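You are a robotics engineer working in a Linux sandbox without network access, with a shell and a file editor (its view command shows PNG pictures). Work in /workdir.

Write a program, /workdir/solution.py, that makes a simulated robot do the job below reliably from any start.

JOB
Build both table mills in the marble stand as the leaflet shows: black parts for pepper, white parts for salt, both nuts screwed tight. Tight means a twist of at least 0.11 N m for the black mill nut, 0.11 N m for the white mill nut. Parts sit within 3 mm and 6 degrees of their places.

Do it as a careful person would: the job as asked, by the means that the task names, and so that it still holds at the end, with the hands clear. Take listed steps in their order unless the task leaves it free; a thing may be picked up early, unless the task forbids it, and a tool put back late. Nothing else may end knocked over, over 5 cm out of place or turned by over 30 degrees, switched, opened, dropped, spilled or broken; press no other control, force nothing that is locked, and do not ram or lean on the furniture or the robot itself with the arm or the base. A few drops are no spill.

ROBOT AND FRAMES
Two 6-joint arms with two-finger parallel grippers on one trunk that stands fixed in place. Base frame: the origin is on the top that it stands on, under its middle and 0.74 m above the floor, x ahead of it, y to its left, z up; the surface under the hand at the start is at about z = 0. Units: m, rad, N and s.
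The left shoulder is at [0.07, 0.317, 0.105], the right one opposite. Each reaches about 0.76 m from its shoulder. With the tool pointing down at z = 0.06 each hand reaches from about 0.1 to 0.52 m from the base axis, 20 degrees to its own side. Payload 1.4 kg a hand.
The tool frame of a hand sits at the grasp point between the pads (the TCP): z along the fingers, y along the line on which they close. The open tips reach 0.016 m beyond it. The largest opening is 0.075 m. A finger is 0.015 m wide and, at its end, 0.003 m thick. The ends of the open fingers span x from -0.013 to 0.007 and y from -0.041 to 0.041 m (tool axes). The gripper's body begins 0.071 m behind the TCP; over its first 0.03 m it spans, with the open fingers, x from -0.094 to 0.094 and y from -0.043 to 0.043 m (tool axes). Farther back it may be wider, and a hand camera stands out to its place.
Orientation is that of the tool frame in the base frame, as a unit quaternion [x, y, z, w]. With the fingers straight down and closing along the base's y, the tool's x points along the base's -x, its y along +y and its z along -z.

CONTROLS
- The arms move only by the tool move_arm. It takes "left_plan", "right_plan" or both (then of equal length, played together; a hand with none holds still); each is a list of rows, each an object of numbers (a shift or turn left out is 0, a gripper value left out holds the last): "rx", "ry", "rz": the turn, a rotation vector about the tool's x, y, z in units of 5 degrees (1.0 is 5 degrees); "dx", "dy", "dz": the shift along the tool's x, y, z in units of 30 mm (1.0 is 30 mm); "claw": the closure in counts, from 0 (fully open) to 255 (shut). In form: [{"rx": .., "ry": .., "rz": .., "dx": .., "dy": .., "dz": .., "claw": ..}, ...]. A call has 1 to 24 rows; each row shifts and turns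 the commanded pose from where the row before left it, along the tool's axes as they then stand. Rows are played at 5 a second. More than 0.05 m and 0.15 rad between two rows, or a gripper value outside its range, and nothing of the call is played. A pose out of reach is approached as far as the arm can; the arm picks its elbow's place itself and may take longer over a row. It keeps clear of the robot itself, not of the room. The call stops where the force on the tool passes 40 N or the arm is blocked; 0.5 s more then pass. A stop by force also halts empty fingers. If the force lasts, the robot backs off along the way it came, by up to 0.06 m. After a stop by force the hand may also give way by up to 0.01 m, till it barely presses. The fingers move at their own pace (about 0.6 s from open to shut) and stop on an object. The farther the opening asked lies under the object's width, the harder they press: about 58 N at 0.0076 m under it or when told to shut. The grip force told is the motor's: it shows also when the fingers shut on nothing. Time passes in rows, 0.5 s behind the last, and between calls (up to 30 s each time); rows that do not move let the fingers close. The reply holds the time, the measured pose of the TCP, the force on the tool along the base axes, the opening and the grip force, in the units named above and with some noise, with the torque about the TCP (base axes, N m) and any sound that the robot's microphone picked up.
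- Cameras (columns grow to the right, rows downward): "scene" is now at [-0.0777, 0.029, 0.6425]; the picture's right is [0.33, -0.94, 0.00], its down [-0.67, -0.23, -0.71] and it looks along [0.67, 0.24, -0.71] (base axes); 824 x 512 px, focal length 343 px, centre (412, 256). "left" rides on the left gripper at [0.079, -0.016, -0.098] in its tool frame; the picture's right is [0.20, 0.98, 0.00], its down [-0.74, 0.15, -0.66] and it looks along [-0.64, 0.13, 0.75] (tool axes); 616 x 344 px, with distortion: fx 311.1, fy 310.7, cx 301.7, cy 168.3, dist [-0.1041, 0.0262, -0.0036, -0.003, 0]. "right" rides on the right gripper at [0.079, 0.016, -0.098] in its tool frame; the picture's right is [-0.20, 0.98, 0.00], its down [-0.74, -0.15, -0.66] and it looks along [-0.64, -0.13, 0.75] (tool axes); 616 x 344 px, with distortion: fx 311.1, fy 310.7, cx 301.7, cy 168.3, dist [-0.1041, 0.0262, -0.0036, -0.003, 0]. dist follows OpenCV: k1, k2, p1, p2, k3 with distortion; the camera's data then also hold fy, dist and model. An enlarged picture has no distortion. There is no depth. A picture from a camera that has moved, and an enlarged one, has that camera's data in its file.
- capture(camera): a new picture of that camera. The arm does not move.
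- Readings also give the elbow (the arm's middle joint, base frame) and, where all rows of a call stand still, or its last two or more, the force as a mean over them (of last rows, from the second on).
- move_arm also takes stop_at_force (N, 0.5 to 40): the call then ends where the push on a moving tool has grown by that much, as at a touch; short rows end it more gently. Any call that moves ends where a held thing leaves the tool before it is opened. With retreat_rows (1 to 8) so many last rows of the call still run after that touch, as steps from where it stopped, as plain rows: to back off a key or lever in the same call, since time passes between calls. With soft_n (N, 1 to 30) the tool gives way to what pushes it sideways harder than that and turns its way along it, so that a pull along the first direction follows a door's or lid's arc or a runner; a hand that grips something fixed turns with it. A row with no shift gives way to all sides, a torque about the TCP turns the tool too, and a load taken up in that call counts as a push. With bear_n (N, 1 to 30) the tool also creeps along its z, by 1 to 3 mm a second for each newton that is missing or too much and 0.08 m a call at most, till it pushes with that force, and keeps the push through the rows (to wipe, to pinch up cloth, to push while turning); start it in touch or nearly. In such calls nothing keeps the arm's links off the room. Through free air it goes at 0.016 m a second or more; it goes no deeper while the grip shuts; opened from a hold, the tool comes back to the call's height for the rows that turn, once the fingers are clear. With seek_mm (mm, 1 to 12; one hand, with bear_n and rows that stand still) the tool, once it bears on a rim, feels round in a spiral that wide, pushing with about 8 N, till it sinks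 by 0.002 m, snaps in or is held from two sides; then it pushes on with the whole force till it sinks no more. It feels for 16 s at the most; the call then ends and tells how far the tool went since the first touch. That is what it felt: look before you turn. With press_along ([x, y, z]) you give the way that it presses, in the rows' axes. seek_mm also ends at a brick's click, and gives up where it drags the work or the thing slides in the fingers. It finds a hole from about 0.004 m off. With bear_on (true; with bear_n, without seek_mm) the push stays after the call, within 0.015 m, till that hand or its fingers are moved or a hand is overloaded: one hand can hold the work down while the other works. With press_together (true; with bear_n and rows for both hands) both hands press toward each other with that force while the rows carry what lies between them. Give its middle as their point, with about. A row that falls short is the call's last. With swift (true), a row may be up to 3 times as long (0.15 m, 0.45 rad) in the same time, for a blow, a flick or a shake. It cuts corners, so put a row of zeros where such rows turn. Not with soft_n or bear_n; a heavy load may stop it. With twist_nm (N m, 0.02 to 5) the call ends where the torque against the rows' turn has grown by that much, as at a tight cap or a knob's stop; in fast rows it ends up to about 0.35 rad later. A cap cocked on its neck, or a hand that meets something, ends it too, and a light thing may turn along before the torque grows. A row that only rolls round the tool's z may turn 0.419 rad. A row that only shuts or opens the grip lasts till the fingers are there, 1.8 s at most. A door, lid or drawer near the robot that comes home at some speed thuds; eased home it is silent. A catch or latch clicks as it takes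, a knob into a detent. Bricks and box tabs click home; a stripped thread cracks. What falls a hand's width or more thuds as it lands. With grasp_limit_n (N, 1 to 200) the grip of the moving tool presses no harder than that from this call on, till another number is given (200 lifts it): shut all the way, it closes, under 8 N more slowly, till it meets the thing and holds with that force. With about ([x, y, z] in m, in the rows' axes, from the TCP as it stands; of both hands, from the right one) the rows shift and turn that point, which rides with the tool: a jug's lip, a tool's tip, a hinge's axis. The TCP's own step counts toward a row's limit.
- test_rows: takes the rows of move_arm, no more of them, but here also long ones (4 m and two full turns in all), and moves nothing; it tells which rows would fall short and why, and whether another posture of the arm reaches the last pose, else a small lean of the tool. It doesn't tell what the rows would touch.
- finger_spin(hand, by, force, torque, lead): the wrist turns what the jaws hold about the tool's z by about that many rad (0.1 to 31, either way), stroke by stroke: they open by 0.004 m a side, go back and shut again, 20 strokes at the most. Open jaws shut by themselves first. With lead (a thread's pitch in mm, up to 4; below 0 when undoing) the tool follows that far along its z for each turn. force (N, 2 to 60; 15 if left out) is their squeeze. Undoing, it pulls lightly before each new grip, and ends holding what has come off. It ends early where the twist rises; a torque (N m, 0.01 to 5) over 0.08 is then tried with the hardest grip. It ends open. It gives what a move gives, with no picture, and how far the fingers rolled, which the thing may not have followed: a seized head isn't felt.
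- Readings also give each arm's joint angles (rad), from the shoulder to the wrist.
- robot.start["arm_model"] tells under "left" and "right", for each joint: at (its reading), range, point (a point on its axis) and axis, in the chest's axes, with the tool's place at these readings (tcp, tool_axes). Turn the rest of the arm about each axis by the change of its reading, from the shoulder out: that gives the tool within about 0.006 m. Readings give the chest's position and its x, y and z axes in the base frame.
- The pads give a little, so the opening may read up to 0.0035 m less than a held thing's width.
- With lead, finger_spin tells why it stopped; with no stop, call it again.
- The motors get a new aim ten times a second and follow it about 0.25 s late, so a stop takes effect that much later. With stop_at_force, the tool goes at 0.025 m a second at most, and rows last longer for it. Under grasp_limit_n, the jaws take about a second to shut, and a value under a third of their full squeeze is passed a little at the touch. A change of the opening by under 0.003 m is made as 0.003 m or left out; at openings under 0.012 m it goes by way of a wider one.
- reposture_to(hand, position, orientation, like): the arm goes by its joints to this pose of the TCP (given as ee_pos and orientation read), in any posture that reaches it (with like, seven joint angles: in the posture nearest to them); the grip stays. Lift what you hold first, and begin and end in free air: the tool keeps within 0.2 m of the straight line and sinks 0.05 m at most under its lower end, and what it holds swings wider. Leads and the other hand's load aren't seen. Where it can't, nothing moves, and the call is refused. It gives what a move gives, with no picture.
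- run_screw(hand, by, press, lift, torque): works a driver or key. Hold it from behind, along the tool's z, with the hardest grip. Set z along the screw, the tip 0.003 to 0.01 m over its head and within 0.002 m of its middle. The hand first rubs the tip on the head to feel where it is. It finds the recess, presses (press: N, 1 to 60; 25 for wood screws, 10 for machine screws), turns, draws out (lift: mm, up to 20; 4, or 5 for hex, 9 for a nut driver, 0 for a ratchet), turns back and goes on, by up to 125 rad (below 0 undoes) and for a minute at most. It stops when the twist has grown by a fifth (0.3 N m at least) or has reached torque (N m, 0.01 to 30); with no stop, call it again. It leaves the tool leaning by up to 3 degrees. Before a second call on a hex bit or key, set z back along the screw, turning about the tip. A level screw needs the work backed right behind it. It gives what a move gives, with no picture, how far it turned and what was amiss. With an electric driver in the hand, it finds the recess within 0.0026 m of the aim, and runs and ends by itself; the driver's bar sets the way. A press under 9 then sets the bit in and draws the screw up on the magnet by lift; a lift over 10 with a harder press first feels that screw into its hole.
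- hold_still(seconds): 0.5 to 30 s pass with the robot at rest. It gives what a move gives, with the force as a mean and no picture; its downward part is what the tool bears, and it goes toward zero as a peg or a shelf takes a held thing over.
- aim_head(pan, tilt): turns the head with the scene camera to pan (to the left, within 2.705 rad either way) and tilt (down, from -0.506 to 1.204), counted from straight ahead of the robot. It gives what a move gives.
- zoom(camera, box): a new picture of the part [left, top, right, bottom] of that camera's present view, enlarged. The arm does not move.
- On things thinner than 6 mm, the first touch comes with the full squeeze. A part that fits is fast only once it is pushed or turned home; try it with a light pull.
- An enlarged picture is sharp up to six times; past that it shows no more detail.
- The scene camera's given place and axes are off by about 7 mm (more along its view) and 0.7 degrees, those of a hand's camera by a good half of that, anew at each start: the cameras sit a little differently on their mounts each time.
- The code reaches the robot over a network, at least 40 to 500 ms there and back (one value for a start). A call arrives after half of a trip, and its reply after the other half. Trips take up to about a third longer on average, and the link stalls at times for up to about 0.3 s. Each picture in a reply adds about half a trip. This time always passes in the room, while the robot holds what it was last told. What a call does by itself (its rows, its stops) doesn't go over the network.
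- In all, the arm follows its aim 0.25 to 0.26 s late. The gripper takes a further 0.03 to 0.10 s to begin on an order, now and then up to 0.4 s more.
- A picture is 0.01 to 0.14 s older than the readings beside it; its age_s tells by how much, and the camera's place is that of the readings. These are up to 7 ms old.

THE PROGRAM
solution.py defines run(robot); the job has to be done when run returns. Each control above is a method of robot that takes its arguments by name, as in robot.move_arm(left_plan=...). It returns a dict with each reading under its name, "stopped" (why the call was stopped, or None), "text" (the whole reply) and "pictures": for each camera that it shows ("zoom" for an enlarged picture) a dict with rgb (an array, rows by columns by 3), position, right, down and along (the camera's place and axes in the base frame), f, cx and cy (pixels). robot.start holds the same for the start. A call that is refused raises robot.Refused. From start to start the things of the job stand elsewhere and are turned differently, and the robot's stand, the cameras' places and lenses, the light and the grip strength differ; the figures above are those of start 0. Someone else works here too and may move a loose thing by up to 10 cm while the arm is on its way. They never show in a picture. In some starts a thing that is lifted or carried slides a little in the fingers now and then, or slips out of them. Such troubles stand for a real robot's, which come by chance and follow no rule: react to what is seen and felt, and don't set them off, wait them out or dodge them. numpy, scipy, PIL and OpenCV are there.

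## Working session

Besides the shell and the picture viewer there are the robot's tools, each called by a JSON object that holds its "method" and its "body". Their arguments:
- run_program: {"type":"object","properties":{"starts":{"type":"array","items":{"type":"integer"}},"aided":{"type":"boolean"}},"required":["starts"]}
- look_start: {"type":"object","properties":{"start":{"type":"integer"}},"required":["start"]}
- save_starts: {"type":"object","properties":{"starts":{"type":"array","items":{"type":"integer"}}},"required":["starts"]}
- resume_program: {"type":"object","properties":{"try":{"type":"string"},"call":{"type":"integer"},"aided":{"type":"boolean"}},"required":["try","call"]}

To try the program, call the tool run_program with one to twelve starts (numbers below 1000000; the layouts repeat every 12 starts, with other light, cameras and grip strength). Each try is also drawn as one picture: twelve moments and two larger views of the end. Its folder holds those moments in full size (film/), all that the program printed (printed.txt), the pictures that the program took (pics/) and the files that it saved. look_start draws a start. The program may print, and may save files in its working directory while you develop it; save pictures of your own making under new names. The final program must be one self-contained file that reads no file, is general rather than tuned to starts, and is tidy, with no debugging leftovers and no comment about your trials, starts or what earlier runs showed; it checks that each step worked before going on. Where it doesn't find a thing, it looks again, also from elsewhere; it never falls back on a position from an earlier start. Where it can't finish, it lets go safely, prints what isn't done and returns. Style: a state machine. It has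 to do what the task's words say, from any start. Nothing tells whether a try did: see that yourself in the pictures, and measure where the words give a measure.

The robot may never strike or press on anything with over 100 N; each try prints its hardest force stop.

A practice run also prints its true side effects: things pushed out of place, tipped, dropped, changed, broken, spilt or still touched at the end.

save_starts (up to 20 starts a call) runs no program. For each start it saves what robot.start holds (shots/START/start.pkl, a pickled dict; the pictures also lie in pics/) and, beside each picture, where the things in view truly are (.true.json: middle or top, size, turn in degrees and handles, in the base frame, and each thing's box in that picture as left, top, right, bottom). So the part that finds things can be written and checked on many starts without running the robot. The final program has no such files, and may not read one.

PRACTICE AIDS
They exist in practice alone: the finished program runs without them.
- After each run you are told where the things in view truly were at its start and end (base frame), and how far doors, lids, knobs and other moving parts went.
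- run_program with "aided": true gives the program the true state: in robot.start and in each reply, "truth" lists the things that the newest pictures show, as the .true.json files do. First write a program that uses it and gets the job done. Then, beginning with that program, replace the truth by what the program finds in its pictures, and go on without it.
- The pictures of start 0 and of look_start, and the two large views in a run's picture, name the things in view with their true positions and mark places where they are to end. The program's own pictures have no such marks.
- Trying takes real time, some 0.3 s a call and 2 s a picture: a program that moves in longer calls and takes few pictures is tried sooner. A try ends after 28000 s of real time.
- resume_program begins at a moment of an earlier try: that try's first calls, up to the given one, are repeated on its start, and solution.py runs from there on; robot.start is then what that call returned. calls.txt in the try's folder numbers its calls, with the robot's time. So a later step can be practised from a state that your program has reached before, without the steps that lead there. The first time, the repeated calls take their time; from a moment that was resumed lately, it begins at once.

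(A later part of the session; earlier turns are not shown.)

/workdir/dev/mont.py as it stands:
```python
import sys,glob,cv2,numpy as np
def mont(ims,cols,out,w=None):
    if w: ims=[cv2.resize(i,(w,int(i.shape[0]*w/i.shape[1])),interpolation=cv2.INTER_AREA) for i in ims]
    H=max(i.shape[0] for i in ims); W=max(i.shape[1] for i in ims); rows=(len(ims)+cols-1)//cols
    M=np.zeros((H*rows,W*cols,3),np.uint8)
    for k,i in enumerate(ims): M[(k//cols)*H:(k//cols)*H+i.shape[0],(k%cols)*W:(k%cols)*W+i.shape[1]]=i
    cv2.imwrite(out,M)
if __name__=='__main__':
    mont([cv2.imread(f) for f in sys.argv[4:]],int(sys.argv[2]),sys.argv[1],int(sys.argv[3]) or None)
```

```bash
cd /workdir/dev; cat p2_vision.py; cat vt.py; cat t1.py; cat build.sh
```

```text
# ---------------------------------------------------------------------------------- pictures

class View:
    """An undistorted picture with its camera."""

    BINS = 8
    CHANNELS = np.float32([[0.33, 0.34, 0.33], [0.7, 0.0, -0.7], [-0.4, 0.8, -0.4]])

    def __init__(self, picture):
        self.rgb = np.asarray(picture["rgb"], np.float32)
        self.size = vec(self.rgb.shape[1], self.rgb.shape[0])
        self.eye = np.array(picture["position"], float)
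        self.axes = np.array([picture[k] for k in ("right", "down", "along")], float)
        self.f = float(picture["f"])
        self.centre = vec(picture["cx"], picture["cy"]) - 0.5
        self._cache = {}

    def project(self, points):
        c = (np.asarray(points) - self.eye) @ self.axes.T
        return self.centre + self.f * c[..., :2] / np.maximum(c[..., 2:], 1e-3)

    def depth(self, points):
        return (np.asarray(points) - self.eye) @ self.axes[2]

    def ray(self, pixels):
        xy = (np.asarray(pixels) - self.centre) / self.f
        return xy @ self.axes[:2] + self.axes[2]

    def on_plane(self, pixels, z=0.0):
        ray = self.ray(pixels)
        return self.eye + ray * (z - self.eye[2]) / np.minimum(ray[..., 2:], -1e-3)

    def holds(self, pixels, border=3):
        return np.all((pixels > border) & (pixels < self.size - 1 - border), axis=-1)

    @staticmethod
    def sample(image, pixels):
        """The image's values at pixels of any array shape."""
        flat = np.asarray(pixels, np.float32).reshape(-1, 2)
        grid = np.zeros((len(flat) // 1024 + 1, 1024, 2), np.float32)
        grid.reshape(-1, 2)[:len(flat)] = flat
        values = cv2.remap(image, grid, None, cv2.INTER_LINEAR, borderMode=cv2.BORDER_REPLICATE)
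        return values.reshape((-1,) + image.shape[2:])[:len(flat)].reshape(pixels.shape[:-1] + image.shape[2:])

    def slopes(self, blur):
        """Slopes of brightness and colour along columns and rows, in units of the picture's grain."""
        if ("slopes", blur) not in self._cache:
            smooth = cv2.GaussianBlur(self.rgb @ self.CHANNELS.T, (0, 0), blur)
            gx = cv2.Sobel(smooth, cv2.CV_32F, 1, 0, ksize=1) / 2
            gy = cv2.Sobel(smooth, cv2.CV_32F, 0, 1, ksize=1) / 2
            grain = np.percentile(np.abs(gx[::3, ::3]), 40, axis=(0, 1)) * 1.9
            scale = np.maximum(grain, 0.3 / blur).astype(np.float32)
            self._cache["slopes", blur] = gx / scale, gy / scale
        return self._cache["slopes", blur]

    @staticmethod
    def edge_worth(across, along):
        """0 to 1: how surely slopes across and along a line mean an edge on that line."""
        strength = np.maximum(norm(across) - 0.8 * norm(along), 0.0)
        return strength ** 2 / (strength ** 2 + 9.0)

    def edge_maps(self):
        """For each direction of the normal, a half-size map of the edges' worth."""
        if "maps" not in self._cache:
            gx, gy = (g[::2, ::2] for g in self.slopes(1.6))
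            angles = np.arange(self.BINS) * np.pi / self.BINS
            worth = [self.edge_worth(gx * c + gy * s, gy * c - gx * s).astype(np.float32)
                     for c, s in zip(np.cos(angles), np.sin(angles))]
            self._cache["maps"] = [cv2.GaussianBlur(w, (0, 0), 0.7) for w in worth]
        return self._cache["maps"]

    def edge_profiles(self, pixels, normals, offsets, blur):
        """The worth of an edge at each offset along each normal."""
        tangents = normals[:, ::-1] * (-1, 1)
        spots = (pixels[:, None, None] + normals[:, None, None] * offsets[None, :, None, None]
                 + tangents[:, None, None] * vec(-2.5, 0.0, 2.5)[None, None, :, None])
        gx, gy = (self.sample(g, spots).mean(axis=2) for g in self.slopes(blur))
        nx, ny = normals[:, :1, None], normals[:, 1:, None]
        across, along = gx * nx + gy * ny, gy * nx - gx * ny
        return self.edge_worth(across, along), norm(across)


# ---------------------------------------------------------------------------------- shapes

class Turned:
    """A solid of revolution about its z. Its outlines are lists of (radius, height) in mm.

    `walls` give a silhouette, `rims` show as circles; each ends with a weight. `section` is a
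    list of polygons of the solid, for what it hides.
    """

    CELL = 0.25 * MM

    def __init__(self, section, walls, rims):
        self.section, self.walls, self.rims = section, walls, rims
        corners = np.vstack(section) * MM
        self.radius, self.height = corners.max(axis=0)
        solid = np.zeros((int(self.height / self.CELL) + 4, int(self.radius / self.CELL) + 4), np.uint8)
        for polygon in section:
            cv2.fillPoly(solid, [np.round(np.array(polygon) * MM / self.CELL + (0, 1)).astype(np.int32)], 1)
        self.solid = cv2.erode(solid, np.ones((5, 5), np.uint8)) > 0

    def topped(self, other, lift):
        """This solid with another one on its axis, `lift` higher."""
        dz = lift / MM
        return Turned(self.section + [[(r, z + dz) for r, z in polygon] for polygon in other.section],
                      self.walls + [(r0, z0 + dz, r1, z1 + dz, w) for r0, z0, r1, z1, w in other.walls],
                      self.rims + [(r, z + dz, w) for r, z, w in other.rims])

    def hides(self, pose, points, eye):
        """Which of the points this solid hides from the eye."""
        start = pose.local(points)
        ray = unit(pose.local(eye) - start)
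        middle, reach = vec(0, 0, self.height / 2), np.hypot(self.radius, self.height / 2)
        nearest = np.sum((middle - start) * ray, axis=1)
        steps = np.maximum(nearest[:, None] + np.arange(-reach, reach, 0.8 * MM), 0.0)
        spots = start[:, None] + ray[:, None] * steps[..., None]
        column = np.minimum(np.hypot(spots[..., 0], spots[..., 1]) / self.CELL, self.solid.shape[1] - 1)
        row = np.clip(spots[..., 2] / self.CELL + 1.5, 0, self.solid.shape[0] - 1)
        return self.solid[row.astype(int), column.astype(int)].any(axis=1)

    def edges(self, pose, eye, spacing):
        """Points on the edges that the eye sees, with their directions, weights and line numbers."""
        seen_from = pose.local(eye)
        distance, facing = np.hypot(*seen_from[:2]) + 1e-9, bearing(seen_from)
        lines = []
        for number, (r, z, weight) in enumerate(self.rims):
            t = np.linspace(0, 2 * np.pi, max(12, int(2 * np.pi * r * MM / spacing)), endpoint=False)
            c, s = np.cos(t), np.sin(t)
            lines.append((np.c_[r * c, r * s, z + 0 * t] * MM, np.c_[-s, c, 0 * t], weight, number))
        for number, (r0, z0, r1, z1, weight) in enumerate(self.walls, len(self.rims)):
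            cosine = (r0 * MM + (r1 - r0) / (z1 - z0) * (seen_from[2] - z0 * MM)) / distance
            if abs(cosine) < 1:
                count = max(2, int(abs(z1 - z0) * MM / spacing))
                t = (np.arange(count)[:, None] + 0.5) / count
                for side in (-1, 1):
                    out = level(facing + side * np.arccos(cosine))
                    a, b = (out * r0 + UP * z0) * MM, (out * r1 + UP * z1) * MM
                    lines.append((a + (b - a) * t, unit(b - a) + 0 * t, weight, number))
        return visible_edges(self, pose, eye, lines)


def visible_edges(shape, pose, eye, lines):
    points = pose.point(np.vstack([line[0] for line in lines]))
    tangents = np.vstack([line[1] for line in lines]) @ pose.R.T
    weights, numbers = (np.concatenate([np.full(len(line[0]), line[k]) for line in lines]) for k in (2, 3))
    shown = ~shape.hides(pose, points, eye)
    return points[shown], tangents[shown], weights[shown], numbers[shown]


class Stand:
    """The marble stand: x runs from the pepper well to the salt well, the labels lie toward -y."""

    HALF = vec(0.105, 0.05)
    CORNER = 0.006
    WELLS = {"pepper": vec(-0.055, 0.008, 0.012), "salt": vec(0.055, 0.008, 0.012)}
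    WELL_RADIUS = 0.0293
    radius, height = 0.116, 0.026

    def hides(self, pose, points, eye):
        start = pose.local(points)
        ray = unit(pose.local(eye) - start)
        spots = start[:, None] + ray[:, None] * np.arange(1, 80, 2.0)[None, :, None] * MM
        inside = np.all(np.abs(spots[..., :2]) < self.HALF - 0.5 * MM, axis=-1) & (spots[..., 2] < self.height - 0.3 * MM)
        for well in self.WELLS.values():
            inside &= norm(spots[..., :2] - well[:2]) > self.WELL_RADIUS + 0.3 * MM
        return inside.any(axis=1)

    def edges(self, pose, eye, spacing):
        lines = []
        for (z, weight), k, side in itertools.product(((self.height, 1.0), (0.0, 0.3)), (0, 1), (-1, 1)):
            run = np.arange(-self.HALF[k] + self.CORNER, self.HALF[k] - self.CORNER, spacing)
            points = np.tile(vec(*(side * self.HALF), z), (len(run), 1))
            points[:, k] = run
            lines.append((points, np.tile(np.eye(3)[k], (len(run), 1)), weight, len(lines)))
        t = np.arange(0, 2 * np.pi, spacing / self.WELL_RADIUS)
        circle, tangents = np.c_[np.cos(t), np.sin(t), 0 * t], np.c_[-np.sin(t), np.cos(t), 0 * t]
        for well in self.WELLS.values():
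            lines.append((at_height(well, self.height) + circle * self.WELL_RADIUS, tangents, 1.0, len(lines)))
            lines.append((well + circle * self.WELL_RADIUS, tangents, 0.3, len(lines)))
        return visible_edges(self, pose, eye, lines)


class Finger:
    """One finger as a convex solid, in the tool's frame with its pad on y = 0, a little oversize."""

    def __init__(self, side):
        outline = [(-7, 17.5, 4), (7.5, 17.5, 4), (10, 0, 9), (-25, 0, 9), (11, -45, 30), (-95, -50, 30),
                   (11, -70, 30), (-95, -70, 30)]
        corners = [(x, side * y, z) for x, z, thickness in outline for y in (-0.3, thickness)]
        self.planes = ConvexHull(np.array(corners) * MM).equations

    def hides(self, pose, points, eye):
        start = pose.local(points)
        outside = start @ self.planes[:, :3].T + self.planes[:, 3]
        closing = (pose.local(eye) - start) @ self.planes[:, :3].T
        crossing = -outside / np.where(np.abs(closing) < 1e-12, 1e-12, closing)
        enters = np.where(closing < 0, crossing, 0.0).max(axis=1)
        leaves = np.where(closing >= 0, crossing, 1.0).min(axis=1)
        return enters < leaves


STAND = Stand()
FINGERS = {side: Finger(side) for side in (-1, 1)}
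SHAPES = {
    "jar": Turned(
        [[(0, 0), (25, 0), (28, 4), (26, 88), (26, 90), (21, 90), (21, 102), (18, 102), (18, 96), (3, 96),
          (3, 146.5), (1.7, 148), (0, 148)]],
        [(27.8, 6, 25.6, 84, 0.4), (21, 91, 21, 101, 1), (3, 97, 3, 139, 1), (3, 140, 3, 146.3, 2)],
        [(26, 90, 1), (26, 87.5, 0.5), (21, 102, 1), (18, 102, 1), (21, 90, 0.3), (18, 96, 0.3), (27, 1, 0.3),
         (1.7, 148, 1)]),
    "spring": Turned(
        [[(5.2, 0), (6.5, 0), (6.5, 16), (5.2, 16)]],
        [(6.4, 0, 6.4, 16, 1)],
        [(6.4, 0.3, 1), (6.4, 15.7, 1)]),
    "ring": Turned(
        [[(13.2, 0), (17, 0), (17, 24), (13.2, 24)]],
        [(17, 0.5, 17, 23.5, 1)],
        [(17, 0.3, 1), (16.8, 23.8, 1), (13.3, 24, 1)]),
    "cone": Turned(
        [[(3.6, 0), (7.5, 0), (11.2, 10), (11.2, 20), (3.6, 20)]],
        [(7.7, 0.5, 11.1, 10, 1), (11.2, 10, 11.2, 19, 1)],
        [(7.5, 0, 1), (10.8, 19.7, 0.7), (3.6, 20, 1.5)]),
    "crown": Turned(
        [[(22, 0), (27, 0), (27, 49), (26, 50), (3.7, 50), (3.7, 44), (22, 44)]],
        [(27, 1, 27, 48, 1)],
        [(27, 0.2, 0.7), (26.5, 49.7, 1), (3.7, 50, 3)]),
    "nut": Turned(
        [[(0, 0), (12, 0), (12.7, 1), (12.7, 14.5), (10.7, 17), (0, 17)]],
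        [(12.7, 1, 12.7, 14.5, 1)],
        [(12.3, 0.3, 1), (10.7, 17, 1)]),
}
SEATS = {"spring": 0.096, "ring": 0.096, "cone": 0.112, "crown": 0.090, "nut": 0.140}


# ---------------------------------------------------------------------------------- fitting

class Fit:
    """Lays a shape's edges onto those of a picture, starting from a guessed pose.

    `spread` (m) and `tilt` (rad) tell how far off the guess may be; `depth` does so along the line
    of sight. `screens` are (shape, pose) pairs that may stand in front; they keep their place
    beside the shape. `span` limits the edges that count to these heights of the shape.
    """

    def __init__(self, view, shape, guess, spread, tilt=0.05, depth=None, screens=(), span=None):
        self.view, self.shape, self.guess, self.screens, self.span = view, shape, guess, screens, span
        self.pivot_height = np.mean(span) if span else shape.height / 2
        self.pivot = guess.on_axis(self.pivot_height)
        self.spread, self.pose, self.score, self.share, self.lines = spread, guess, 0.0, 0.0, {}
        sight = unit(self.pivot - view.eye)
        self.scale = view.f / max(view.depth(self.pivot), 0.02)
        self.prior = np.zeros((6, 6))
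        self.prior[:3, :3] = ((np.eye(3) - np.outer(sight, sight)) / spread ** 2
                              + np.outer(sight, sight) / (depth or spread) ** 2)
        self.prior[3:, 3:] = np.eye(3) / tilt ** 2

    def edges(self, pose):
        size = min(self.shape.radius, self.shape.height) * self.scale
        points, tangents, weights, numbers = self.shape.edges(pose, self.view.eye, np.clip(size / 14, 2, 7) / self.scale)
        keep = np.ones(len(points), bool)
        if self.span:
            heights = pose.local(points)[:, 2]
            keep &= (heights >= self.span[0]) & (heights <= self.span[1])
        shift = pose.on_axis(self.pivot_height) - self.pivot
        for shape, place in self.screens:
            keep &= ~shape.hides(place.shifted(shift), points, self.view.eye)
        return points[keep], tangents[keep], weights[keep], numbers[keep]

    def in_picture(self, points, tangents):
        pixels = self.view.project(points)
        run = unit(self.view.project(points + tangents * 1e-4) - pixels)
        return pixels, run[:, ::-1] * (1, -1)

    def starts(self, count):
        """The likeliest shifts of the guess across the line of sight."""
        points, tangents, weights, _ = self.edges(self.guess)
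        reach = int(np.clip(2.5 * self.spread * self.scale / 2, 2, 130))
        pixels, normals = self.in_picture(points, tangents)
        bins = np.round(bearing(normals) / np.pi * View.BINS).astype(int) % View.BINS
        maps = [np.pad(m, 2 * reach + 1, constant_values=0.12) for m in self.view.edge_maps()]
        total = np.zeros((2 * reach + 1,) * 2, np.float32)
        near = self.view.holds(pixels, -2 * reach + 2)
        for (x, y), k, weight in zip(np.round(pixels[near] / 2).astype(int) + reach + 1, bins[near], weights[near]):
            total += np.float32(weight) * maps[k][y:y + 2 * reach + 1, x:x + 2 * reach + 1]
        steps = np.arange(-reach, reach + 1) * 2 / self.scale
        total = total / max(weights[near].sum(), 1e-6) - 0.006 * (steps[:, None] ** 2 + steps ** 2) / self.spread ** 2
        rows, columns = np.nonzero(total == ndimage.maximum_filter(total, 5))
        best = np.argsort(-total[rows, columns])[:count]
        return [self.guess.shifted(steps[columns[i]] * self.view.axes[0] + steps[rows[i]] * self.view.axes[1])
                for i in best]

    def error(self, pose):
        return np.r_[pose.on_axis(self.pivot_height) - self.pivot, rotvec_of(pose.R @ self.guess.R.T)]

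    def refine(self, pose, slacks=(5, 4, 3, 2.2, 1.6, 1.2, 1.0, 1.0)):
        """Draws the edges, round by round, to the picture's edges within a shrinking slack (px)."""
        for round_number, slack in enumerate(slacks):
            if round_number % 3 == 0:
                points, tangents, weights, _ = self.edges(pose)
                local, runs = pose.local(points), tangents @ pose.R
            points = pose.point(local)
            pixels, normals = self.in_picture(points, runs @ pose.R.T)
            offsets = np.linspace(-2.5, 2.5, 21) * slack
            worth, strength = self.view.edge_profiles(pixels, normals, offsets, 1.6 if slack > 2 else 1.1)
            crest = (strength / (ndimage.maximum_filter1d(strength, int(8 / slack) * 2 + 1, axis=1) + 1e-6)) ** 6
            belief = worth * crest * np.exp(-0.5 * (offsets / slack) ** 2)
            mass = belief.sum(axis=1) + 1e-9
            misses = belief @ offsets / mass
            trust = belief.max(axis=1)
            trust = weights * self.view.holds(pixels) * trust / (trust + 0.15) / (6 * (slack ** 2 + 0.5))
            pivot = pose.on_axis(self.pivot_height)
            pull = (self.view.f * normals @ self.view.axes[:2]
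                    - np.sum(normals * (pixels - self.view.centre), axis=1)[:, None] * self.view.axes[2])
            pull /= self.view.depth(points)[:, None]
            J = np.c_[pull, np.cross(points - pivot, pull)]
            step = np.linalg.solve(J.T @ (J * trust[:, None]) + self.prior,
                                   1.3 * J.T @ (trust * misses) - self.prior @ self.error(pose))
            pose = pose.turned(step[3:], pivot).shifted(step[:3])
        return pose

    def rate(self, pose):
        """The share of the edges that the picture bears out, the share in view, and the former by line."""
        points, tangents, weights, numbers = self.edges(pose)
        pixels, normals = self.in_picture(points, tangents)
        shown = self.view.holds(pixels)
        if shown.sum() < 8:
            return 0.0, 0.0, {}
        worth = self.view.edge_profiles(pixels, normals, vec(-1, 0, 1), 1.1)[0].max(axis=1)
        lines = {n: worth[shown & (numbers == n)].mean() for n in np.unique(numbers[shown])}
        return np.average(worth[shown], weights=weights[shown]), weights[shown].sum() / weights.sum(), lines

    def run(self, tries=3):
        """Searches and refines; with no tries, only refines the guess."""
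        if len(self.edges(self.guess)[0]) < 8:
            return self
        best = -np.inf
        for start in self.starts(tries) if tries else [self.guess]:
            pose = self.refine(start)
            score, share, lines = self.rate(pose)
            error = self.error(pose)
            merit = score * share ** 0.3 - 0.004 * error @ self.prior @ error
            if merit > best:
                best, self.pose, self.score, self.share, self.lines = merit, pose, score, share, lines
        return self

from mill import *
import pickle,glob,time
from mont import mont
np.set_printoptions(precision=2,suppress=True,linewidth=160)
def rec(run,n): return pickle.load(open(glob.glob(f'/workdir/runs/{run}*/rec{n:03d}.pkl')[0],'rb'))
def draw(view,fits,gamma=1.5,txt='',up=1,crop=None):
    im=(255*(view.rgb[:,:,::-1]/255.)**(1/gamma)).astype(np.uint8).copy()
    if up!=1: im=cv2.resize(im,None,fx=up,fy=up,interpolation=cv2.INTER_CUBIC)
    for k,f in enumerate(fits):
        for u in (view.project(f.edges(f.pose)[0])+.5)*up-.5:
            x,y=int(round(u[0])),int(round(u[1]))
            if 0<=x<im.shape[1]-1 and 0<=y<im.shape[0]-1: im[y:y+2,x:x+2]=[(0,255,0),(255,0,255),(0,255,255)][k%3]
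    if crop:
        c=(view.project(fits[0].pose.on_axis(fits[0].pivot_height))*up).astype(int)
        im=np.pad(im,((crop,crop),(crop,crop),(0,0))); c=np.clip(c,0,[im.shape[1]-2*crop,im.shape[0]-2*crop])
        im=im[c[1]:c[1]+2*crop,c[0]:c[0]+2*crop].copy()
    cv2.putText(im,txt,(4,14),0,.45,(255,255,0)); return im
def resid(f):
    P,T,w,n=f.edges(f.pose); px,nr=f.in_picture(P,T); off=np.linspace(-5,5,41)
    loc=f.pose.local(P); out=np.sign(np.sum(nr*(f.view.project(f.pose.point(loc*[1.02,1.02,1]))-px),1))
    worth,s=f.view.edge_profiles(px,nr*out[:,None],off,1.1); ok=f.view.holds(px)
    return {int(k):(round(off[np.argmax(np.sqrt(s[ok&(n==k)]).mean(0))]/f.scale*1000,2),round(float(f.lines.get(k,0)),2)) for k in np.unique(n[ok])}
from vt import *
T={'bcone':[0.281,0.469,0],'bring':[0.351,0.465,0],'wcone':[0.421,0.439,0],'bnut':[0.473,0.509,0],'wnut':[0.479,0.214,0],'wjar':[0.335,0.073,0]}
ims=[]
for n in (5,7,9,11,13,15,19,21,23,25,27,29):
    r=rec('005',n); v=View(r['pic']); t=r['tag']; t0=time.time()
    f=Fit(v,SHAPES[t[1:]],Pose(T[t]),.006,span=(.07,.15) if 'jar' in t else None).run()
    print(n,t,round(f.score,2),(f.pose.on_axis(f.pivot_height)-f.pivot)*1000,np.degrees(f.error(f.pose)[3:]),round(time.time()-t0,2),{k:tuple(map(float,x)) for k,x in resid(f).items()})
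    ims.append(draw(v,[f],txt=t,up=1.4,crop=200))
mont(ims,4,'/tmp/a.png')
#!/bin/sh
cd /workdir/dev && cat p[0-9]_*.py > mill.py
```

```bash
cd /workdir/dev; cat kin0.py; cat lib0.py; cat exp_aided1.py
```

```text
import numpy as np, pickle
from scipy.spatial.transform import Rotation as Rot
class Kin:
    def __init__(s, m, chest):
        s.q0=np.array(m['at']); s.lim=np.array(m['range']); s.p=np.array(m['point'])+chest
        a=np.array(m['axis'],float); n=np.linalg.norm(a,axis=1); s.a=a/np.where(n>0,n,1)[:,None]
        s.tcp=np.array(m['tcp'])+chest
        U,_,V=np.linalg.svd(np.array(m['tool_axes']).T); s.R0=U@V
        s.J=[0,1,3,4,5,6]
    def fk(s,q,full=False):
        R=np.eye(3); t=np.zeros(3); P=[];A=[]
        for i in s.J:
            P.append(R@s.p[i]+t); A.append(R@s.a[i])
            Ri=Rot.from_rotvec(s.a[i]*(q[i]-s.q0[i])).as_matrix()
            t=t+R@(s.p[i]-Ri@s.p[i]); R=R@Ri
        p=R@s.tcp+t; Rt=R@s.R0
        return (p,Rt,np.array(P),np.array(A)) if full else (p,Rt)
    def ik(s,p,R,q):
        q=np.array(q,float)
        for it in range(60):
            pp,RR,P,A=s.fk(q,True)
            e=np.r_[p-pp,0.2*Rot.from_matrix(R@RR.T).as_rotvec()]
            if np.linalg.norm(e)<1e-5: break
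            Jm=np.vstack([np.cross(A,pp-P).T,0.2*A.T])
            d=np.linalg.solve(Jm.T@Jm+1e-4*np.eye(6),Jm.T@e)
            d*=min(1,0.4/np.abs(d).max())
            q[s.J]+=d; q=np.clip(q,s.lim[:,0],s.lim[:,1])
        return q,np.linalg.norm(e)
def down(yaw,lean=0):
    return Rot.from_euler('z',yaw).as_matrix()@Rot.from_euler('y',-lean).as_matrix()@np.diag([-1.,1,-1])
if __name__=='__main__':
    np.set_printoptions(precision=4,suppress=True,linewidth=150)
    for n in (0,1,5):
        st=pickle.load(open(f'../shots/{n}/start.pkl','rb'))
        for h in('left','right'):
            k=Kin(st['arm_model'][h],np.array([0,0,.105]))
            q=np.array([0,0,0,np.pi/2,np.pi/2,np.pi/2,0])
            p,R,P,A=k.fk(q,True); print(n,h,p,R.ravel()); 
            if n==1: print(np.c_[P,A])
    k=Kin(st['arm_model']['left'],np.array([0,0,.105]))
    for lean in (0,.3,.6,1.0):
      print('lean',lean)
      for z in (0.01,0.05,0.1,0.15,0.2,0.25,0.3):
        ok=[]
        for r in np.arange(0.04,0.75,0.01):
            q,e=k.ik(np.array([0.06+r,0.3,z]),down(0,lean),k.q0)
            if e<1e-3: ok.append(r)
        print(z,(round(min(ok),2),round(max(ok),2)) if ok else None)
import numpy as np, pickle, time, cv2
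from scipy.spatial.transform import Rotation as Rot
from kin0 import Kin, down
np.set_printoptions(precision=4,suppress=True,linewidth=160)
def rv(R): return Rot.from_matrix(R).as_rotvec()
def ex(v): return Rot.from_rotvec(v).as_matrix()
class Bot:
    def __init__(s,robot,model=None):
        s.r=robot; s.last=robot.start; s.log=[]; s.truth={}
        m=robot.start.get('arm_model') or pickle.load(open('/workdir/shots/1/start.pkl','rb'))['arm_model']
        s.k={h:Kin(m[h],np.array([0,0,.105])) for h in('left','right')}
        s.note(robot.start); s.n=0
    def note(s,r):
        if 'left_ee_pos' in r: s.last=r
        s.tr=r.get('truth')
        return r
    def pose(s,h): return np.array(s.last[h+'_ee_pos']),Rot.from_quat(s.last[h+'_orientation']).as_matrix()
    def q(s,h): return np.array(s.last[h+'_joint angles'])
    def rows(s,poses):
        out=[]
        for (p0,R0),(p1,R1) in zip(poses,poses[1:]):
            d=R0.T@(p1-p0)/0.03; r=rv(R0.T@R1)/np.radians(5)
            out.append(dict(zip(('dx','dy','dz','rx','ry','rz'),map(float,np.r_[d,r]))))
        return out
    def play(s,h,rows,**kw):
        for i in range(0,len(rows),24):
            r=s.note(s.r.move_arm(**{h+'_plan':rows[i:i+24]},**kw))
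            for l in r['text'].split('\n'):
                if 'reach' in l: print('   !',l)
            if r['stopped']: print('   stopped',r['stopped'][:70]) if 'as was asked' not in r['stopped'] else None; break
        return r
    def line(s,h,p,R=None,step=0.025,**kw):
        p0,R0=s.pose(h); R=R0 if R is None else R; p=np.array(p,float)
        w=rv(R0.T@R); n=int(max(np.linalg.norm(p-p0)/step,np.linalg.norm(w)/0.1))+1
        return s.play(h,s.rows([(p0+(p-p0)*t,R0@ex(w*t)) for t in np.linspace(0,1,n+1)]),**kw)
    def jgo(s,h,q1):
        k=s.k[h]; q0=s.q(h)
        for n in range(1,200):
            P=[k.fk(q0+(q1-q0)*t) for t in np.linspace(0,1,n+1)]
            if all(np.linalg.norm(a[0]-b[0])<0.04 and np.linalg.norm(rv(a[1].T@b[1]))<0.13 for a,b in zip(P,P[1:])): break
        return s.play(h,s.rows(P))
    def go(s,h,p,R,fix=1):
        q,e=s.k[h].ik(np.array(p,float),R,s.q(h))
        if e>1e-3: print('   unreachable',p,e); return None
        r=s.jgo(h,q)
        for i in range(fix): r=s.line(h,p,R)
        return r
    def claw(s,h,w,**kw):
        return s.play(h,[{'claw':float(np.clip(255*(1-w/0.075),0,255))}],**kw)
    def pic(s,cam,box=None,tag=''):
        r=s.r.capture(camera=cam) if box is None else s.r.zoom(camera=cam,box=[float(b) for b in box])
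        s.note(r); P=r['pictures'][cam if box is None else 'zoom']
        rec=dict(cam=cam,box=box,tag=tag,pic=P,truth=r.get('truth'),state={k:v for k,v in s.last.items() if k not in('pictures','truth','text','arm_model')})
        pickle.dump(rec,open(f'rec{s.n:03d}.pkl','wb')); s.n+=1
        return P
def proj(P,X):
    d=np.asarray(X,float)-P['position']; c=np.stack([d@P['right'],d@P['down'],d@P['along']],-1)
    x=c[...,0]/c[...,2]; y=c[...,1]/c[...,2]
    if P.get('dist') is not None:
        k1,k2,p1,p2,k3=P['dist']; r2=x*x+y*y; g=1+k1*r2+k2*r2*r2
        x,y=x*g+2*p1*x*y+p2*(r2+2*x*x),y*g+p1*(r2+2*y*y)+2*p2*x*y
    return np.stack([P['f']*x+P['cx'],P.get('fy',P['f'])*y+P['cy']],-1)
def zoom_at(b,cam,X,k=5,tag='',P=None):
    P=P or b.pic(cam,tag=tag+' full')
    u=proj(P,X); H,W=P['rgb'].shape[:2]; w,h=W/k/2/1.0,H/k/2/1.0
    u=np.clip(u,[w,h],[W-w,H-h])
    return b.pic(cam,[u[0]-w,u[1]-h,u[0]+w,u[1]+h],tag=tag)
G=np.array([-0.002,0,0.016])
def tcp_for(tip,R): return np.array(tip,float)-R@G
def find(b,name,near,cams=('left','scene')):
    for c in cams:
        b.pic(c,tag='truth')
        L=[o for o in b.tr if name in o['name'] and np.linalg.norm(np.array(o['centre'][:2])-near[:2])<0.06]
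        if L: return min(L,key=lambda o:np.linalg.norm(np.array(o['centre'])-near))
def fz(b,h='left'): return np.array(b.last[h+'_wrist_force'])
import sys; sys.path.insert(0,'/workdir/dev')
from lib0 import *
h='left'
def rad(c): return np.arctan2(c[1]-.3,c[0]-.06)
def pick(b,name,c,ztip,w,lean,yaw=None):
    c=np.array(c,float); yaw=rad(c) if yaw is None else yaw; R=down(yaw,lean)
    top=0.17 if 'jar' in name else 0.07
    b.claw(h,min(.075,w+.025))
    b.go(h,tcp_for([c[0],c[1],0.21],R)-0.07*np.array([np.cos(yaw),np.sin(yaw),0])*(np.hypot(c[0]-.06,c[1]-.3)>.36),down(yaw,0.55),0)
    b.go(h,tcp_for([c[0],c[1],max(ztip+.04,0.12 if 'jar' in name else 0)],R),R)
    zoom_at(b,h,c,2.0,name+' pre')
    b.line(h,tcp_for([c[0],c[1],ztip+0.005],R),R,step=.01); b.line(h,tcp_for([c[0],c[1],ztip],R),R)
    zoom_at(b,h,c,2.0,name+' at')
    b.claw(h,0,grasp_limit_n=30)
    print('grip',name,b.last['left_gripper_width'],b.last['left_gripper_force'],b.pose(h)[0])
    b.pic(h,[150,40,460,215],name+' gripped')
    b.line(h,b.pose(h)[0]+[0,0,.04],step=.01)
    o=find(b,name,c+[0,0,.04]); p,R1=b.pose(h); print('  lifted',o['centre'],o['tilt'],'in tool',R1.T@(o['centre']-p))
    b.pic(h,[150,40,460,215],name+' lifted')
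    p=b.pose(h)[0]
    b.go(h,tcp_for([p[0],p[1],0.23 if 'jar' in name else .21],R)-0.07*np.array([np.cos(yaw),np.sin(yaw),0])*(np.hypot(c[0]-.06,c[1]-.3)>.36),down(yaw,0.55),0)
def place(b,name,tgt,zb0,zb1,H,ztip,lean,yaw=0,release=True,w=0.02):
    R=down(yaw,lean); tgt=np.array(tgt,float)
    b.go(h,tcp_for([tgt[0],tgt[1],zb0+ztip+.012],R),R)
    for i in range(3):
        o=find(b,name,np.r_[tgt,zb0+H/2]); e=np.r_[tgt,zb0+H/2]-o['centre']; print('  err',e,o['tilt'])
        b.pic(h,[150,0,460,175],name+' over')
        if np.abs(e).max()<.0008: break
        b.line(h,b.pose(h)[0]+e,R)
    p=b.pose(h)[0]
    for z in np.linspace(0,zb0-zb1,7)[1:]:
        r=b.line(h,p-[0,0,z],R,step=.004); print('   down',round(z,4),b.pose(h)[0]-p,fz(b))
    o=find(b,name,np.r_[tgt,zb1+H/2]); print('  down',o and (o['centre'],o['tilt']))
    b.pic(h,[150,40,460,215],name+' down')
    if release:
        b.claw(h,b.last['left_gripper_width']+w); print(b.last['text'][-200:] if 'sound' in b.last['text'] else '')
        b.line(h,np.r_[p[:2],max(p[2],0.19)],R,step=.01)
        o=find(b,name,np.r_[tgt,zb1+H/2]); print('  END',o and (o['centre'],o['tilt']))
        b.pic(h,[150,0,460,175],name+' end')
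        b.go(h,[p[0]-.02,p[1],.23],down(yaw,.55),0)
def run(robot):
    b=Bot(robot); L=0.35
    b.go(h,[0.3,0.35,0.23],down(0.1,0.6))
    a=np.radians(-86); W=np.array([.369,.289])+.055*np.array([np.cos(a),np.sin(a)])+.008*np.array([-np.sin(a),np.cos(a)])
    print('well',W)
    pick(b,'salt jar',[0.335,0.073,.074],0.076,.052,.5)
    place(b,'salt jar',W,0.032,0.008,.148,.076,.5,w=.02)
    J=np.array(find(b,'salt jar',np.r_[W,.08])['centre'][:2])
    pick(b,'spring',[0.487,0.372,.008],0.004,.013,L); place(b,'spring',J,0.164,0.112,.016,.004,L,w=.008)
    pick(b,'white grinding ring',[0.574,0.466,.012],0.012,.034,L); place(b,'white grinding ring',J,0.164,0.103,.024,.012,L)
    pick(b,'white grinding cone',[0.421,0.439,.01],0.011,.023,L); place(b,'white grinding cone',J,0.164,0.119,.02,.011,L)
    pick(b,'crown',[0.451,0.103,.025],0.025,.054,L); place(b,'crown',J,0.164,0.1,.05,.025,L,w=.015)
    pick(b,'white mill nut',[0.479,0.214,.009],0.004,.026,L,yaw=-.2); place(b,'white mill nut',J,0.164,0.160,.017,.004,L,release=False)
```

View /workdir/start0/pics/000_scene.png

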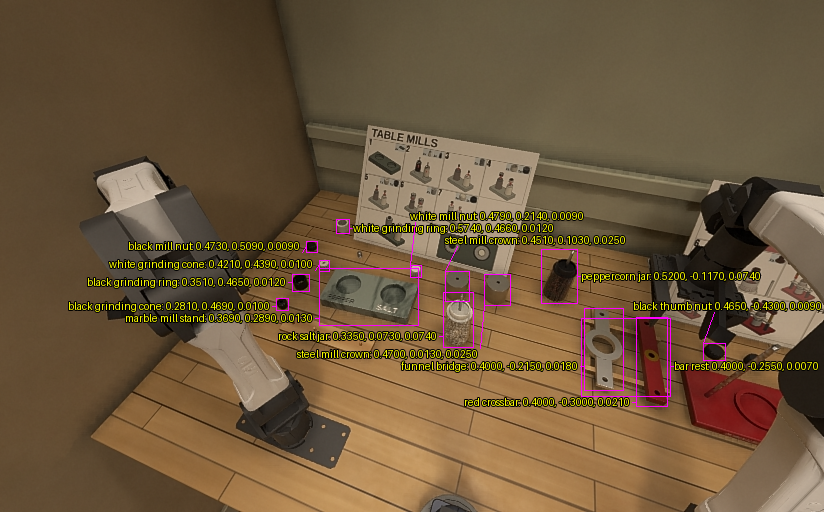

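```bash
cd /workdir; cat dev/mont.py dev/show.py dev/geo.py dev/ov.py; ls shots/0 shots/0/pics runs runs/012*; python -c "
import json;d=json.load(open('shots/0/pics/000_scene.true.json')) if False else None
"; ls shots/0/pics; head -c 1500 shots/0/pics/*scene*.true.json
```

```text
import sys,glob,cv2,numpy as np
def mont(ims,cols,out,w=None):
    if w: ims=[cv2.resize(i,(w,int(i.shape[0]*w/i.shape[1])),interpolation=cv2.INTER_AREA) for i in ims]
    H=max(i.shape[0] for i in ims); W=max(i.shape[1] for i in ims); rows=(len(ims)+cols-1)//cols
    M=np.zeros((H*rows,W*cols,3),np.uint8)
    for k,i in enumerate(ims): M[(k//cols)*H:(k//cols)*H+i.shape[0],(k%cols)*W:(k%cols)*W+i.shape[1]]=i
    cv2.imwrite(out,M)
if __name__=='__main__':
    mont([cv2.imread(f) for f in sys.argv[4:]],int(sys.argv[2]),sys.argv[1],int(sys.argv[3]) or None)
import sys,glob,pickle,cv2,numpy as np
from mont import mont
run,cols,w,gain=sys.argv[1],int(sys.argv[2]),int(sys.argv[3]),float(sys.argv[4]); sel=sys.argv[5:]
ims=[]
for i,f in enumerate(sorted(glob.glob(f'/workdir/runs/{run}*/rec*.pkl'))):
    r=pickle.load(open(f,'rb'))
    if r['tag'] in sel or str(i) in sel:
        im=(255*(r['pic']['rgb'][:,:,::-1]/255.)**(1/gain)).astype(np.uint8).copy()
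        cv2.putText(im,f"{i} {r['tag']}",(5,15),0,.5,(0,255,0)); ims.append(im)
mont(ims,cols,'/tmp/a.png',w or None)
from lib0 import *
from mont import mont
import json
def rect(P,O,A,B,ra,rb,res,grid=.005):
    a,b=np.meshgrid(np.arange(*ra,res),np.arange(*rb,res))
    X=O+a[...,None]*A+b[...,None]*B
    u=proj(P,X).astype(np.float32)
    im=cv2.remap((255*(P['rgb'][:,:,::-1]/255.)**.6).astype(np.uint8),u[...,0]-.5,u[...,1]-.5,cv2.INTER_CUBIC)
    for k in np.arange(np.ceil(ra[0]/grid),ra[1]/grid):
        x=int(round((k*grid-ra[0])/res)); im[::4,x%im.shape[1]]=(0,255,0)
        if k%2==0: cv2.putText(im,str(int(round(k*grid*1000))),(x+2,12),0,.4,(0,0,255))
    for k in np.arange(np.ceil(rb[0]/grid),rb[1]/grid):
        y=int(round((k*grid-rb[0])/res)); im[y%im.shape[0],::4]=(0,255,0)
        if k%2==0: cv2.putText(im,str(int(round(k*grid*1000))),(2,y-2),0,.4,(0,0,255))
    return im
if __name__=='__main__':
    P=json.load(open('../runs/002_start0/pics/006_zoom.json')); P={k:np.array(v) if isinstance(v,list) else v for k,v in P.items()}; P['rgb']=cv2.imread('../runs/002_start0/pics/006_zoom.png')[:,:,::-1]
    R=ex([0,0,np.radians(-86)])
    a=rect(P,np.array([.369,.289,.026]),R[:,0],-R[:,1],(-.125,.125),(-.07,.09),.00025,.01)
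    r=pickle.load(open('../runs/005_start0/rec029.pkl','rb')); P=r['pic']
    c=np.array([.335,.073,0]); d=c-P['position']; d[2]=0; d/=np.linalg.norm(d)
    b=rect(P,c,np.cross(d,[0,0,1]),np.array([0,0,-1.]),(-.04,.04),(-.16,-.06),.00015)
    print(P['position'],np.linalg.norm((c-P['position'])[:2]))
    mont([a,b],2,'/tmp/a.png')
from lib0 import *
from mont import mont
import glob
ims=[]
for f in sorted(glob.glob('../runs/004_start3/rec*.pkl'))[1:15]:
    r=pickle.load(open(f,'rb')); P=r['pic']; im=np.clip(P['rgb'][:,:,::-1]*1.6,0,255).astype(np.uint8).copy()
    for o in r['truth']:
        c=np.array(o['centre']); sz=o['size']
        if 'stand' in o['name']:
            R=ex([0,0,np.radians(o['yaw'])])
            t=np.linspace(0,1,20)[:,None]
            C=np.array([[1,1],[1,-1],[-1,-1],[-1,1],[1,1]])*[.105,.05]
            X=np.vstack([a+(b-a)*t for a,b in zip(C,C[1:])]); X=np.c_[X,np.full(len(X),.013)]@R.T+c
        elif sz[0]<0.06:
            a=np.linspace(0,6.28,30); X=c+np.c_[sz[0]/2*np.cos(a),sz[0]/2*np.sin(a),0*a+sz[2]/2]
        else: continue
        for u in proj(P,X):
            if 0<u[0]<616 and 0<u[1]<344: cv2.circle(im,(int(u[0]),int(u[1])),1,(0,255,0),-1)
    ims.append(im)
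print(r['truth'][0])
mont([ims[i] for i in (0,1,3,5,7,11)],3,'/tmp/a.png')
runs:
002_start0
003_start3
004_start3
005_start0
006_start0
007_start0
008_start0
009_start0
010_start0
011_start0
012_start0

runs/012_start0:
calls.txt
film
film.png
pics
printed.txt
rec000.pkl
rec001.pkl
rec002.pkl
rec003.pkl
rec004.pkl
rec005.pkl
rec006.pkl
rec007.pkl
rec008.pkl
rec009.pkl
rec010.pkl
rec011.pkl
rec012.pkl
rec013.pkl
rec014.pkl
rec015.pkl
rec016.pkl
rec017.pkl
rec018.pkl
rec019.pkl
rec020.pkl
rec021.pkl
solution.py

shots/0:
pics
start.pkl

shots/0/pics:
000_left.json
000_left.png
000_left.true.json
000_right.json
000_right.png
000_right.true.json
000_scene.json
000_scene.png
000_scene.true.json
000_left.json
000_left.png
000_left.true.json
000_right.json
000_right.png
000_right.true.json
000_scene.json
000_scene.png
000_scene.true.json
{"time_s": 0.0, "things": [{"name": "marble mill stand", "centre": [0.369, 0.289, 0.013], "size": [0.21, 0.1, 0.026], "yaw": -86.0, "tilt": 0, "foot_top_z": [0.0, 0.026], "box": [319, 268, 418, 325]}, {"name": "peppercorn jar", "centre": [0.52, -0.117, 0.074], "size": [0.056, 0.056, 0.148], "yaw": 154.0, "tilt": 0, "foot_top_z": [0.0, 0.148], "box": [541, 249, 577, 303]}, {"name": "mill spring", "centre": [0.138, 0.457, 0.008], "size": [0.013, 0.013, 0.016], "yaw": 65.0, "tilt": 0, "foot_top_z": [0.0, 0.016]}, {"name": "black grinding ring", "centre": [0.351, 0.465, 0.012], "size": [0.034, 0.034, 0.024], "yaw": -31.0, "tilt": 0, "foot_top_z": [0.0, 0.024], "box": [292, 274, 309, 291]}, {"name": "black grinding cone", "centre": [0.281, 0.469, 0.01], "size": [0.023, 0.023, 0.02], "yaw": 119.0, "tilt": 0, "foot_top_z": [0.0, 0.02], "box": [276, 298, 288, 310]}, {"name": "steel mill crown", "centre": [0.451, 0.103, 0.025], "size": [0.054, 0.054, 0.05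], "yaw": 59.0, "tilt": 0, "foot_top_z": [0.0, 0.05], "box": [445, 271, 469, 301]}, {"name": "rock salt jar", "centre": [0.335, 0.073, 0.074], "size": [0.056, 0.056, 0.148], "yaw": -123.0, "tilt": 0, "foot_top_z": [0.0, 0.148], "box": [443, 292, 473, 347]}, {"name": "white grinding ring", "centre": [0.574, 0.466, 0.012], "size": [0.034, 0.034, 0.024], "yaw": 4.0, "tilt": 0, "foot_top_z": [0.0, 0.024], "box": [336, 219, 349, 233]}, {"name": "white grinding cone", "centre": [0.421, 0.439, 0.01], "size": [0.023, 0.023, 0.02], "yaw": -165
```

```bash
cd /workdir; cat > dev/lay.py <<'E'
import json,glob,numpy as np
def layout(n):
    T={}
    for f in glob.glob(f'/workdir/shots/{n}/pics/*.true.json'):
        for o in json.load(open(f))['things']: T[o['name'],tuple(o['centre'])]=o
    return list(T.values())
if __name__=='__main__':
    ab={'marble mill stand':'ST','peppercorn jar':'Jb','rock salt jar':'Jw','mill spring':'sp','black grinding ring':'Rb','white grinding ring':'Rw','black grinding cone':'Cb','white grinding cone':'Cw','steel mill crown':'cr','black mill nut':'Nb','white mill nut':'Nw','mill parts board':'BD','leaflet':'LF','bar rest':'bar','black thumb nut':'tn'}
    for n in range(12):
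        L=sorted(layout(n),key=lambda o:ab.get(o['name'],'zz'))
        print(n,' '.join(f"{ab[o['name']]}({o['centre'][0]:.2f},{o['centre'][1]:.2f}{','+str(int(o['yaw'])) if ab[o['name']] in ('ST','BD','LF') else ''}{' z%.3f'%o['foot_top_z'][0] if abs(o['foot_top_z'][0])>.002 else ''}{' T%d'%o['tilt'] if o['tilt']>3 else ''})" for o in L if o['name'] in ab), {o['name'] for o in L if o['name'] not in ab}-{'red crossbar','funnel bridge'})
E
python dev/lay.py; python dev/mont.py /tmp/a.png 3 660 shots/{1,2,3,4,5,6,7,8,9,10,11}/pics/000_scene.png
```

```text
0 Cb(0.28,0.47) Cw(0.42,0.44) Jb(0.52,-0.12) Jw(0.34,0.07) Nb(0.47,0.51) Nw(0.48,0.21) Rb(0.35,0.47) Rw(0.57,0.47) ST(0.37,0.29,-86) bar(0.40,-0.26) cr(0.45,0.10) cr(0.47,0.01) sp(0.14,0.46) tn(0.47,-0.43) set()
1 Cb(0.23,0.19) Cw(0.29,0.24) Jb(0.24,0.07) Jw(0.15,0.18) Nb(0.33,0.58) Nw(0.45,0.17) Rb(0.22,0.58) Rw(0.41,0.47) ST(0.31,0.38,-88) bar(0.35,-0.20) cr(0.33,0.04) cr(0.33,0.14) sp(0.38,0.20) sp(0.14,0.48) tn(0.41,-0.38) set()
2 Cb(0.13,0.49) Cw(0.39,0.08) Jb(0.41,0.32) Jw(0.14,-0.03) Nw(0.41,0.23) Rb(0.28,0.62) Rw(0.35,0.58) ST(0.30,0.42,-92) bar(0.35,-0.20) cr(0.31,0.05) cr(0.34,0.24) sp(0.36,0.16) sp(0.56,0.51) tn(0.41,-0.38) set()
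3 Cb(0.41,0.44) Jb(0.40,0.02) Jw(0.21,0.10) Nw(0.40,-0.08) Rb(0.42,0.11) Rw(0.14,0.43) ST(0.37,0.30,-89) bar(0.40,-0.26) cr(0.56,-0.09) cr(0.32,0.09) sp(0.45,0.37) sp(0.29,0.37) tn(0.47,-0.43) {'red press base'}
4 BD(0.24,0.23,-90) Cb(0.43,0.35) Jb(0.15,0.01) Jw(0.46,-0.21) Nb(0.31,0.42) Nw(0.49,0.40) Rb(0.47,0.26) Rw(0.16,0.24) ST(0.34,0.27,-91) bar(0.40,-0.35) cr(0.23,-0.20) cr(0.40,0.10) sp(0.33,0.04) sp(0.41,0.41) set()
5 Cb(0.57,0.39) Jb(0.39,0.03) Jw(0.06,0.13) Nb(0.40,0.28) Nw(0.36,-0.04) Rb(0.35,0.53) Rw(0.25,0.50) ST(0.29,0.27,-93) bar(0.35,-0.30) cr(0.15,-0.10) cr(0.15,0.04) sp(0.30,0.08) sp(0.25,0.13) tn(0.41,-0.48) set()
6 BD(0.26,0.18,-91) Cb(0.12,0.01) Cw(0.10,0.14) Jb(0.46,-0.12) Jw(0.28,-0.21) Nb(0.14,0.24) Nw(0.26,-0.01) Rb(0.44,-0.04) Rw(0.52,0.26) ST(0.40,0.28,92) bar(0.40,-0.46) cr(0.49,-0.29) cr(0.33,0.05) sp(0.24,0.10 z0.009) sp(0.48,0.18) set()
7 Cb(0.24,0.37) Cw(0.30,-0.30) Jb(0.37,-0.31) Jw(0.32,-0.20) Nb(0.40,0.19) Nw(0.53,0.31) Rb(0.18,-0.01) Rw(0.44,0.26) ST(0.30,0.17,-86) bar(0.35,-0.46) cr(0.52,-0.35) cr(0.41,0.03) sp(0.15,-0.14) sp(0.43,0.10) set()
8 Cb(0.57,0.35) Cw(0.18,-0.19) Jb(0.46,-0.01) Jw(0.15,-0.01) Nb(0.39,0.08) Nw(0.33,-0.06) Rb(0.22,0.35) Rw(0.28,0.41) ST(0.41,0.26,-122) bar(0.40,-0.41) cr(0.46,-0.12) cr(0.24,-0.29) sp(0.27,0.06 T90) sp(0.18,0.26 z0.009) set()
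9 BD(0.20,0.28,-90) Cw(0.22,0.12) Jb(0.36,0.03) Jw(0.22,0.05) LF(0.58,0.15,-89) Nb(0.29,0.12) Nw(0.12,0.21) ST(0.33,0.27,-87) bar(0.35,-0.30) cr(0.49,-0.12) cr(0.11,-0.09) sp(0.53,0.46) sp(0.39,0.13) tn(0.41,-0.48) set()
10 Cb(0.22,0.52) Cw(0.35,0.52) Jb(0.25,0.04) Jw(0.38,0.13) Nb(0.46,0.02) Nw(0.28,0.13) Rb(0.48,0.35) Rw(0.51,0.48) ST(0.38,0.30,-89) bar(0.40,-0.26) cr(0.48,-0.07) cr(0.37,0.03) sp(0.46,0.28) tn(0.47,-0.43) set()
11 Cb(0.21,0.57) Cw(0.43,0.51) Jb(0.43,0.15) Jw(0.36,0.06) Nb(0.13,0.20) Nw(0.43,0.03) Rb(0.32,0.16) Rw(0.15,0.39) ST(0.38,0.33,-99) bar(0.40,-0.26) cr(0.51,-0.10) cr(0.19,0.13) sp(0.51,0.51) sp(0.37,0.51) set()
```

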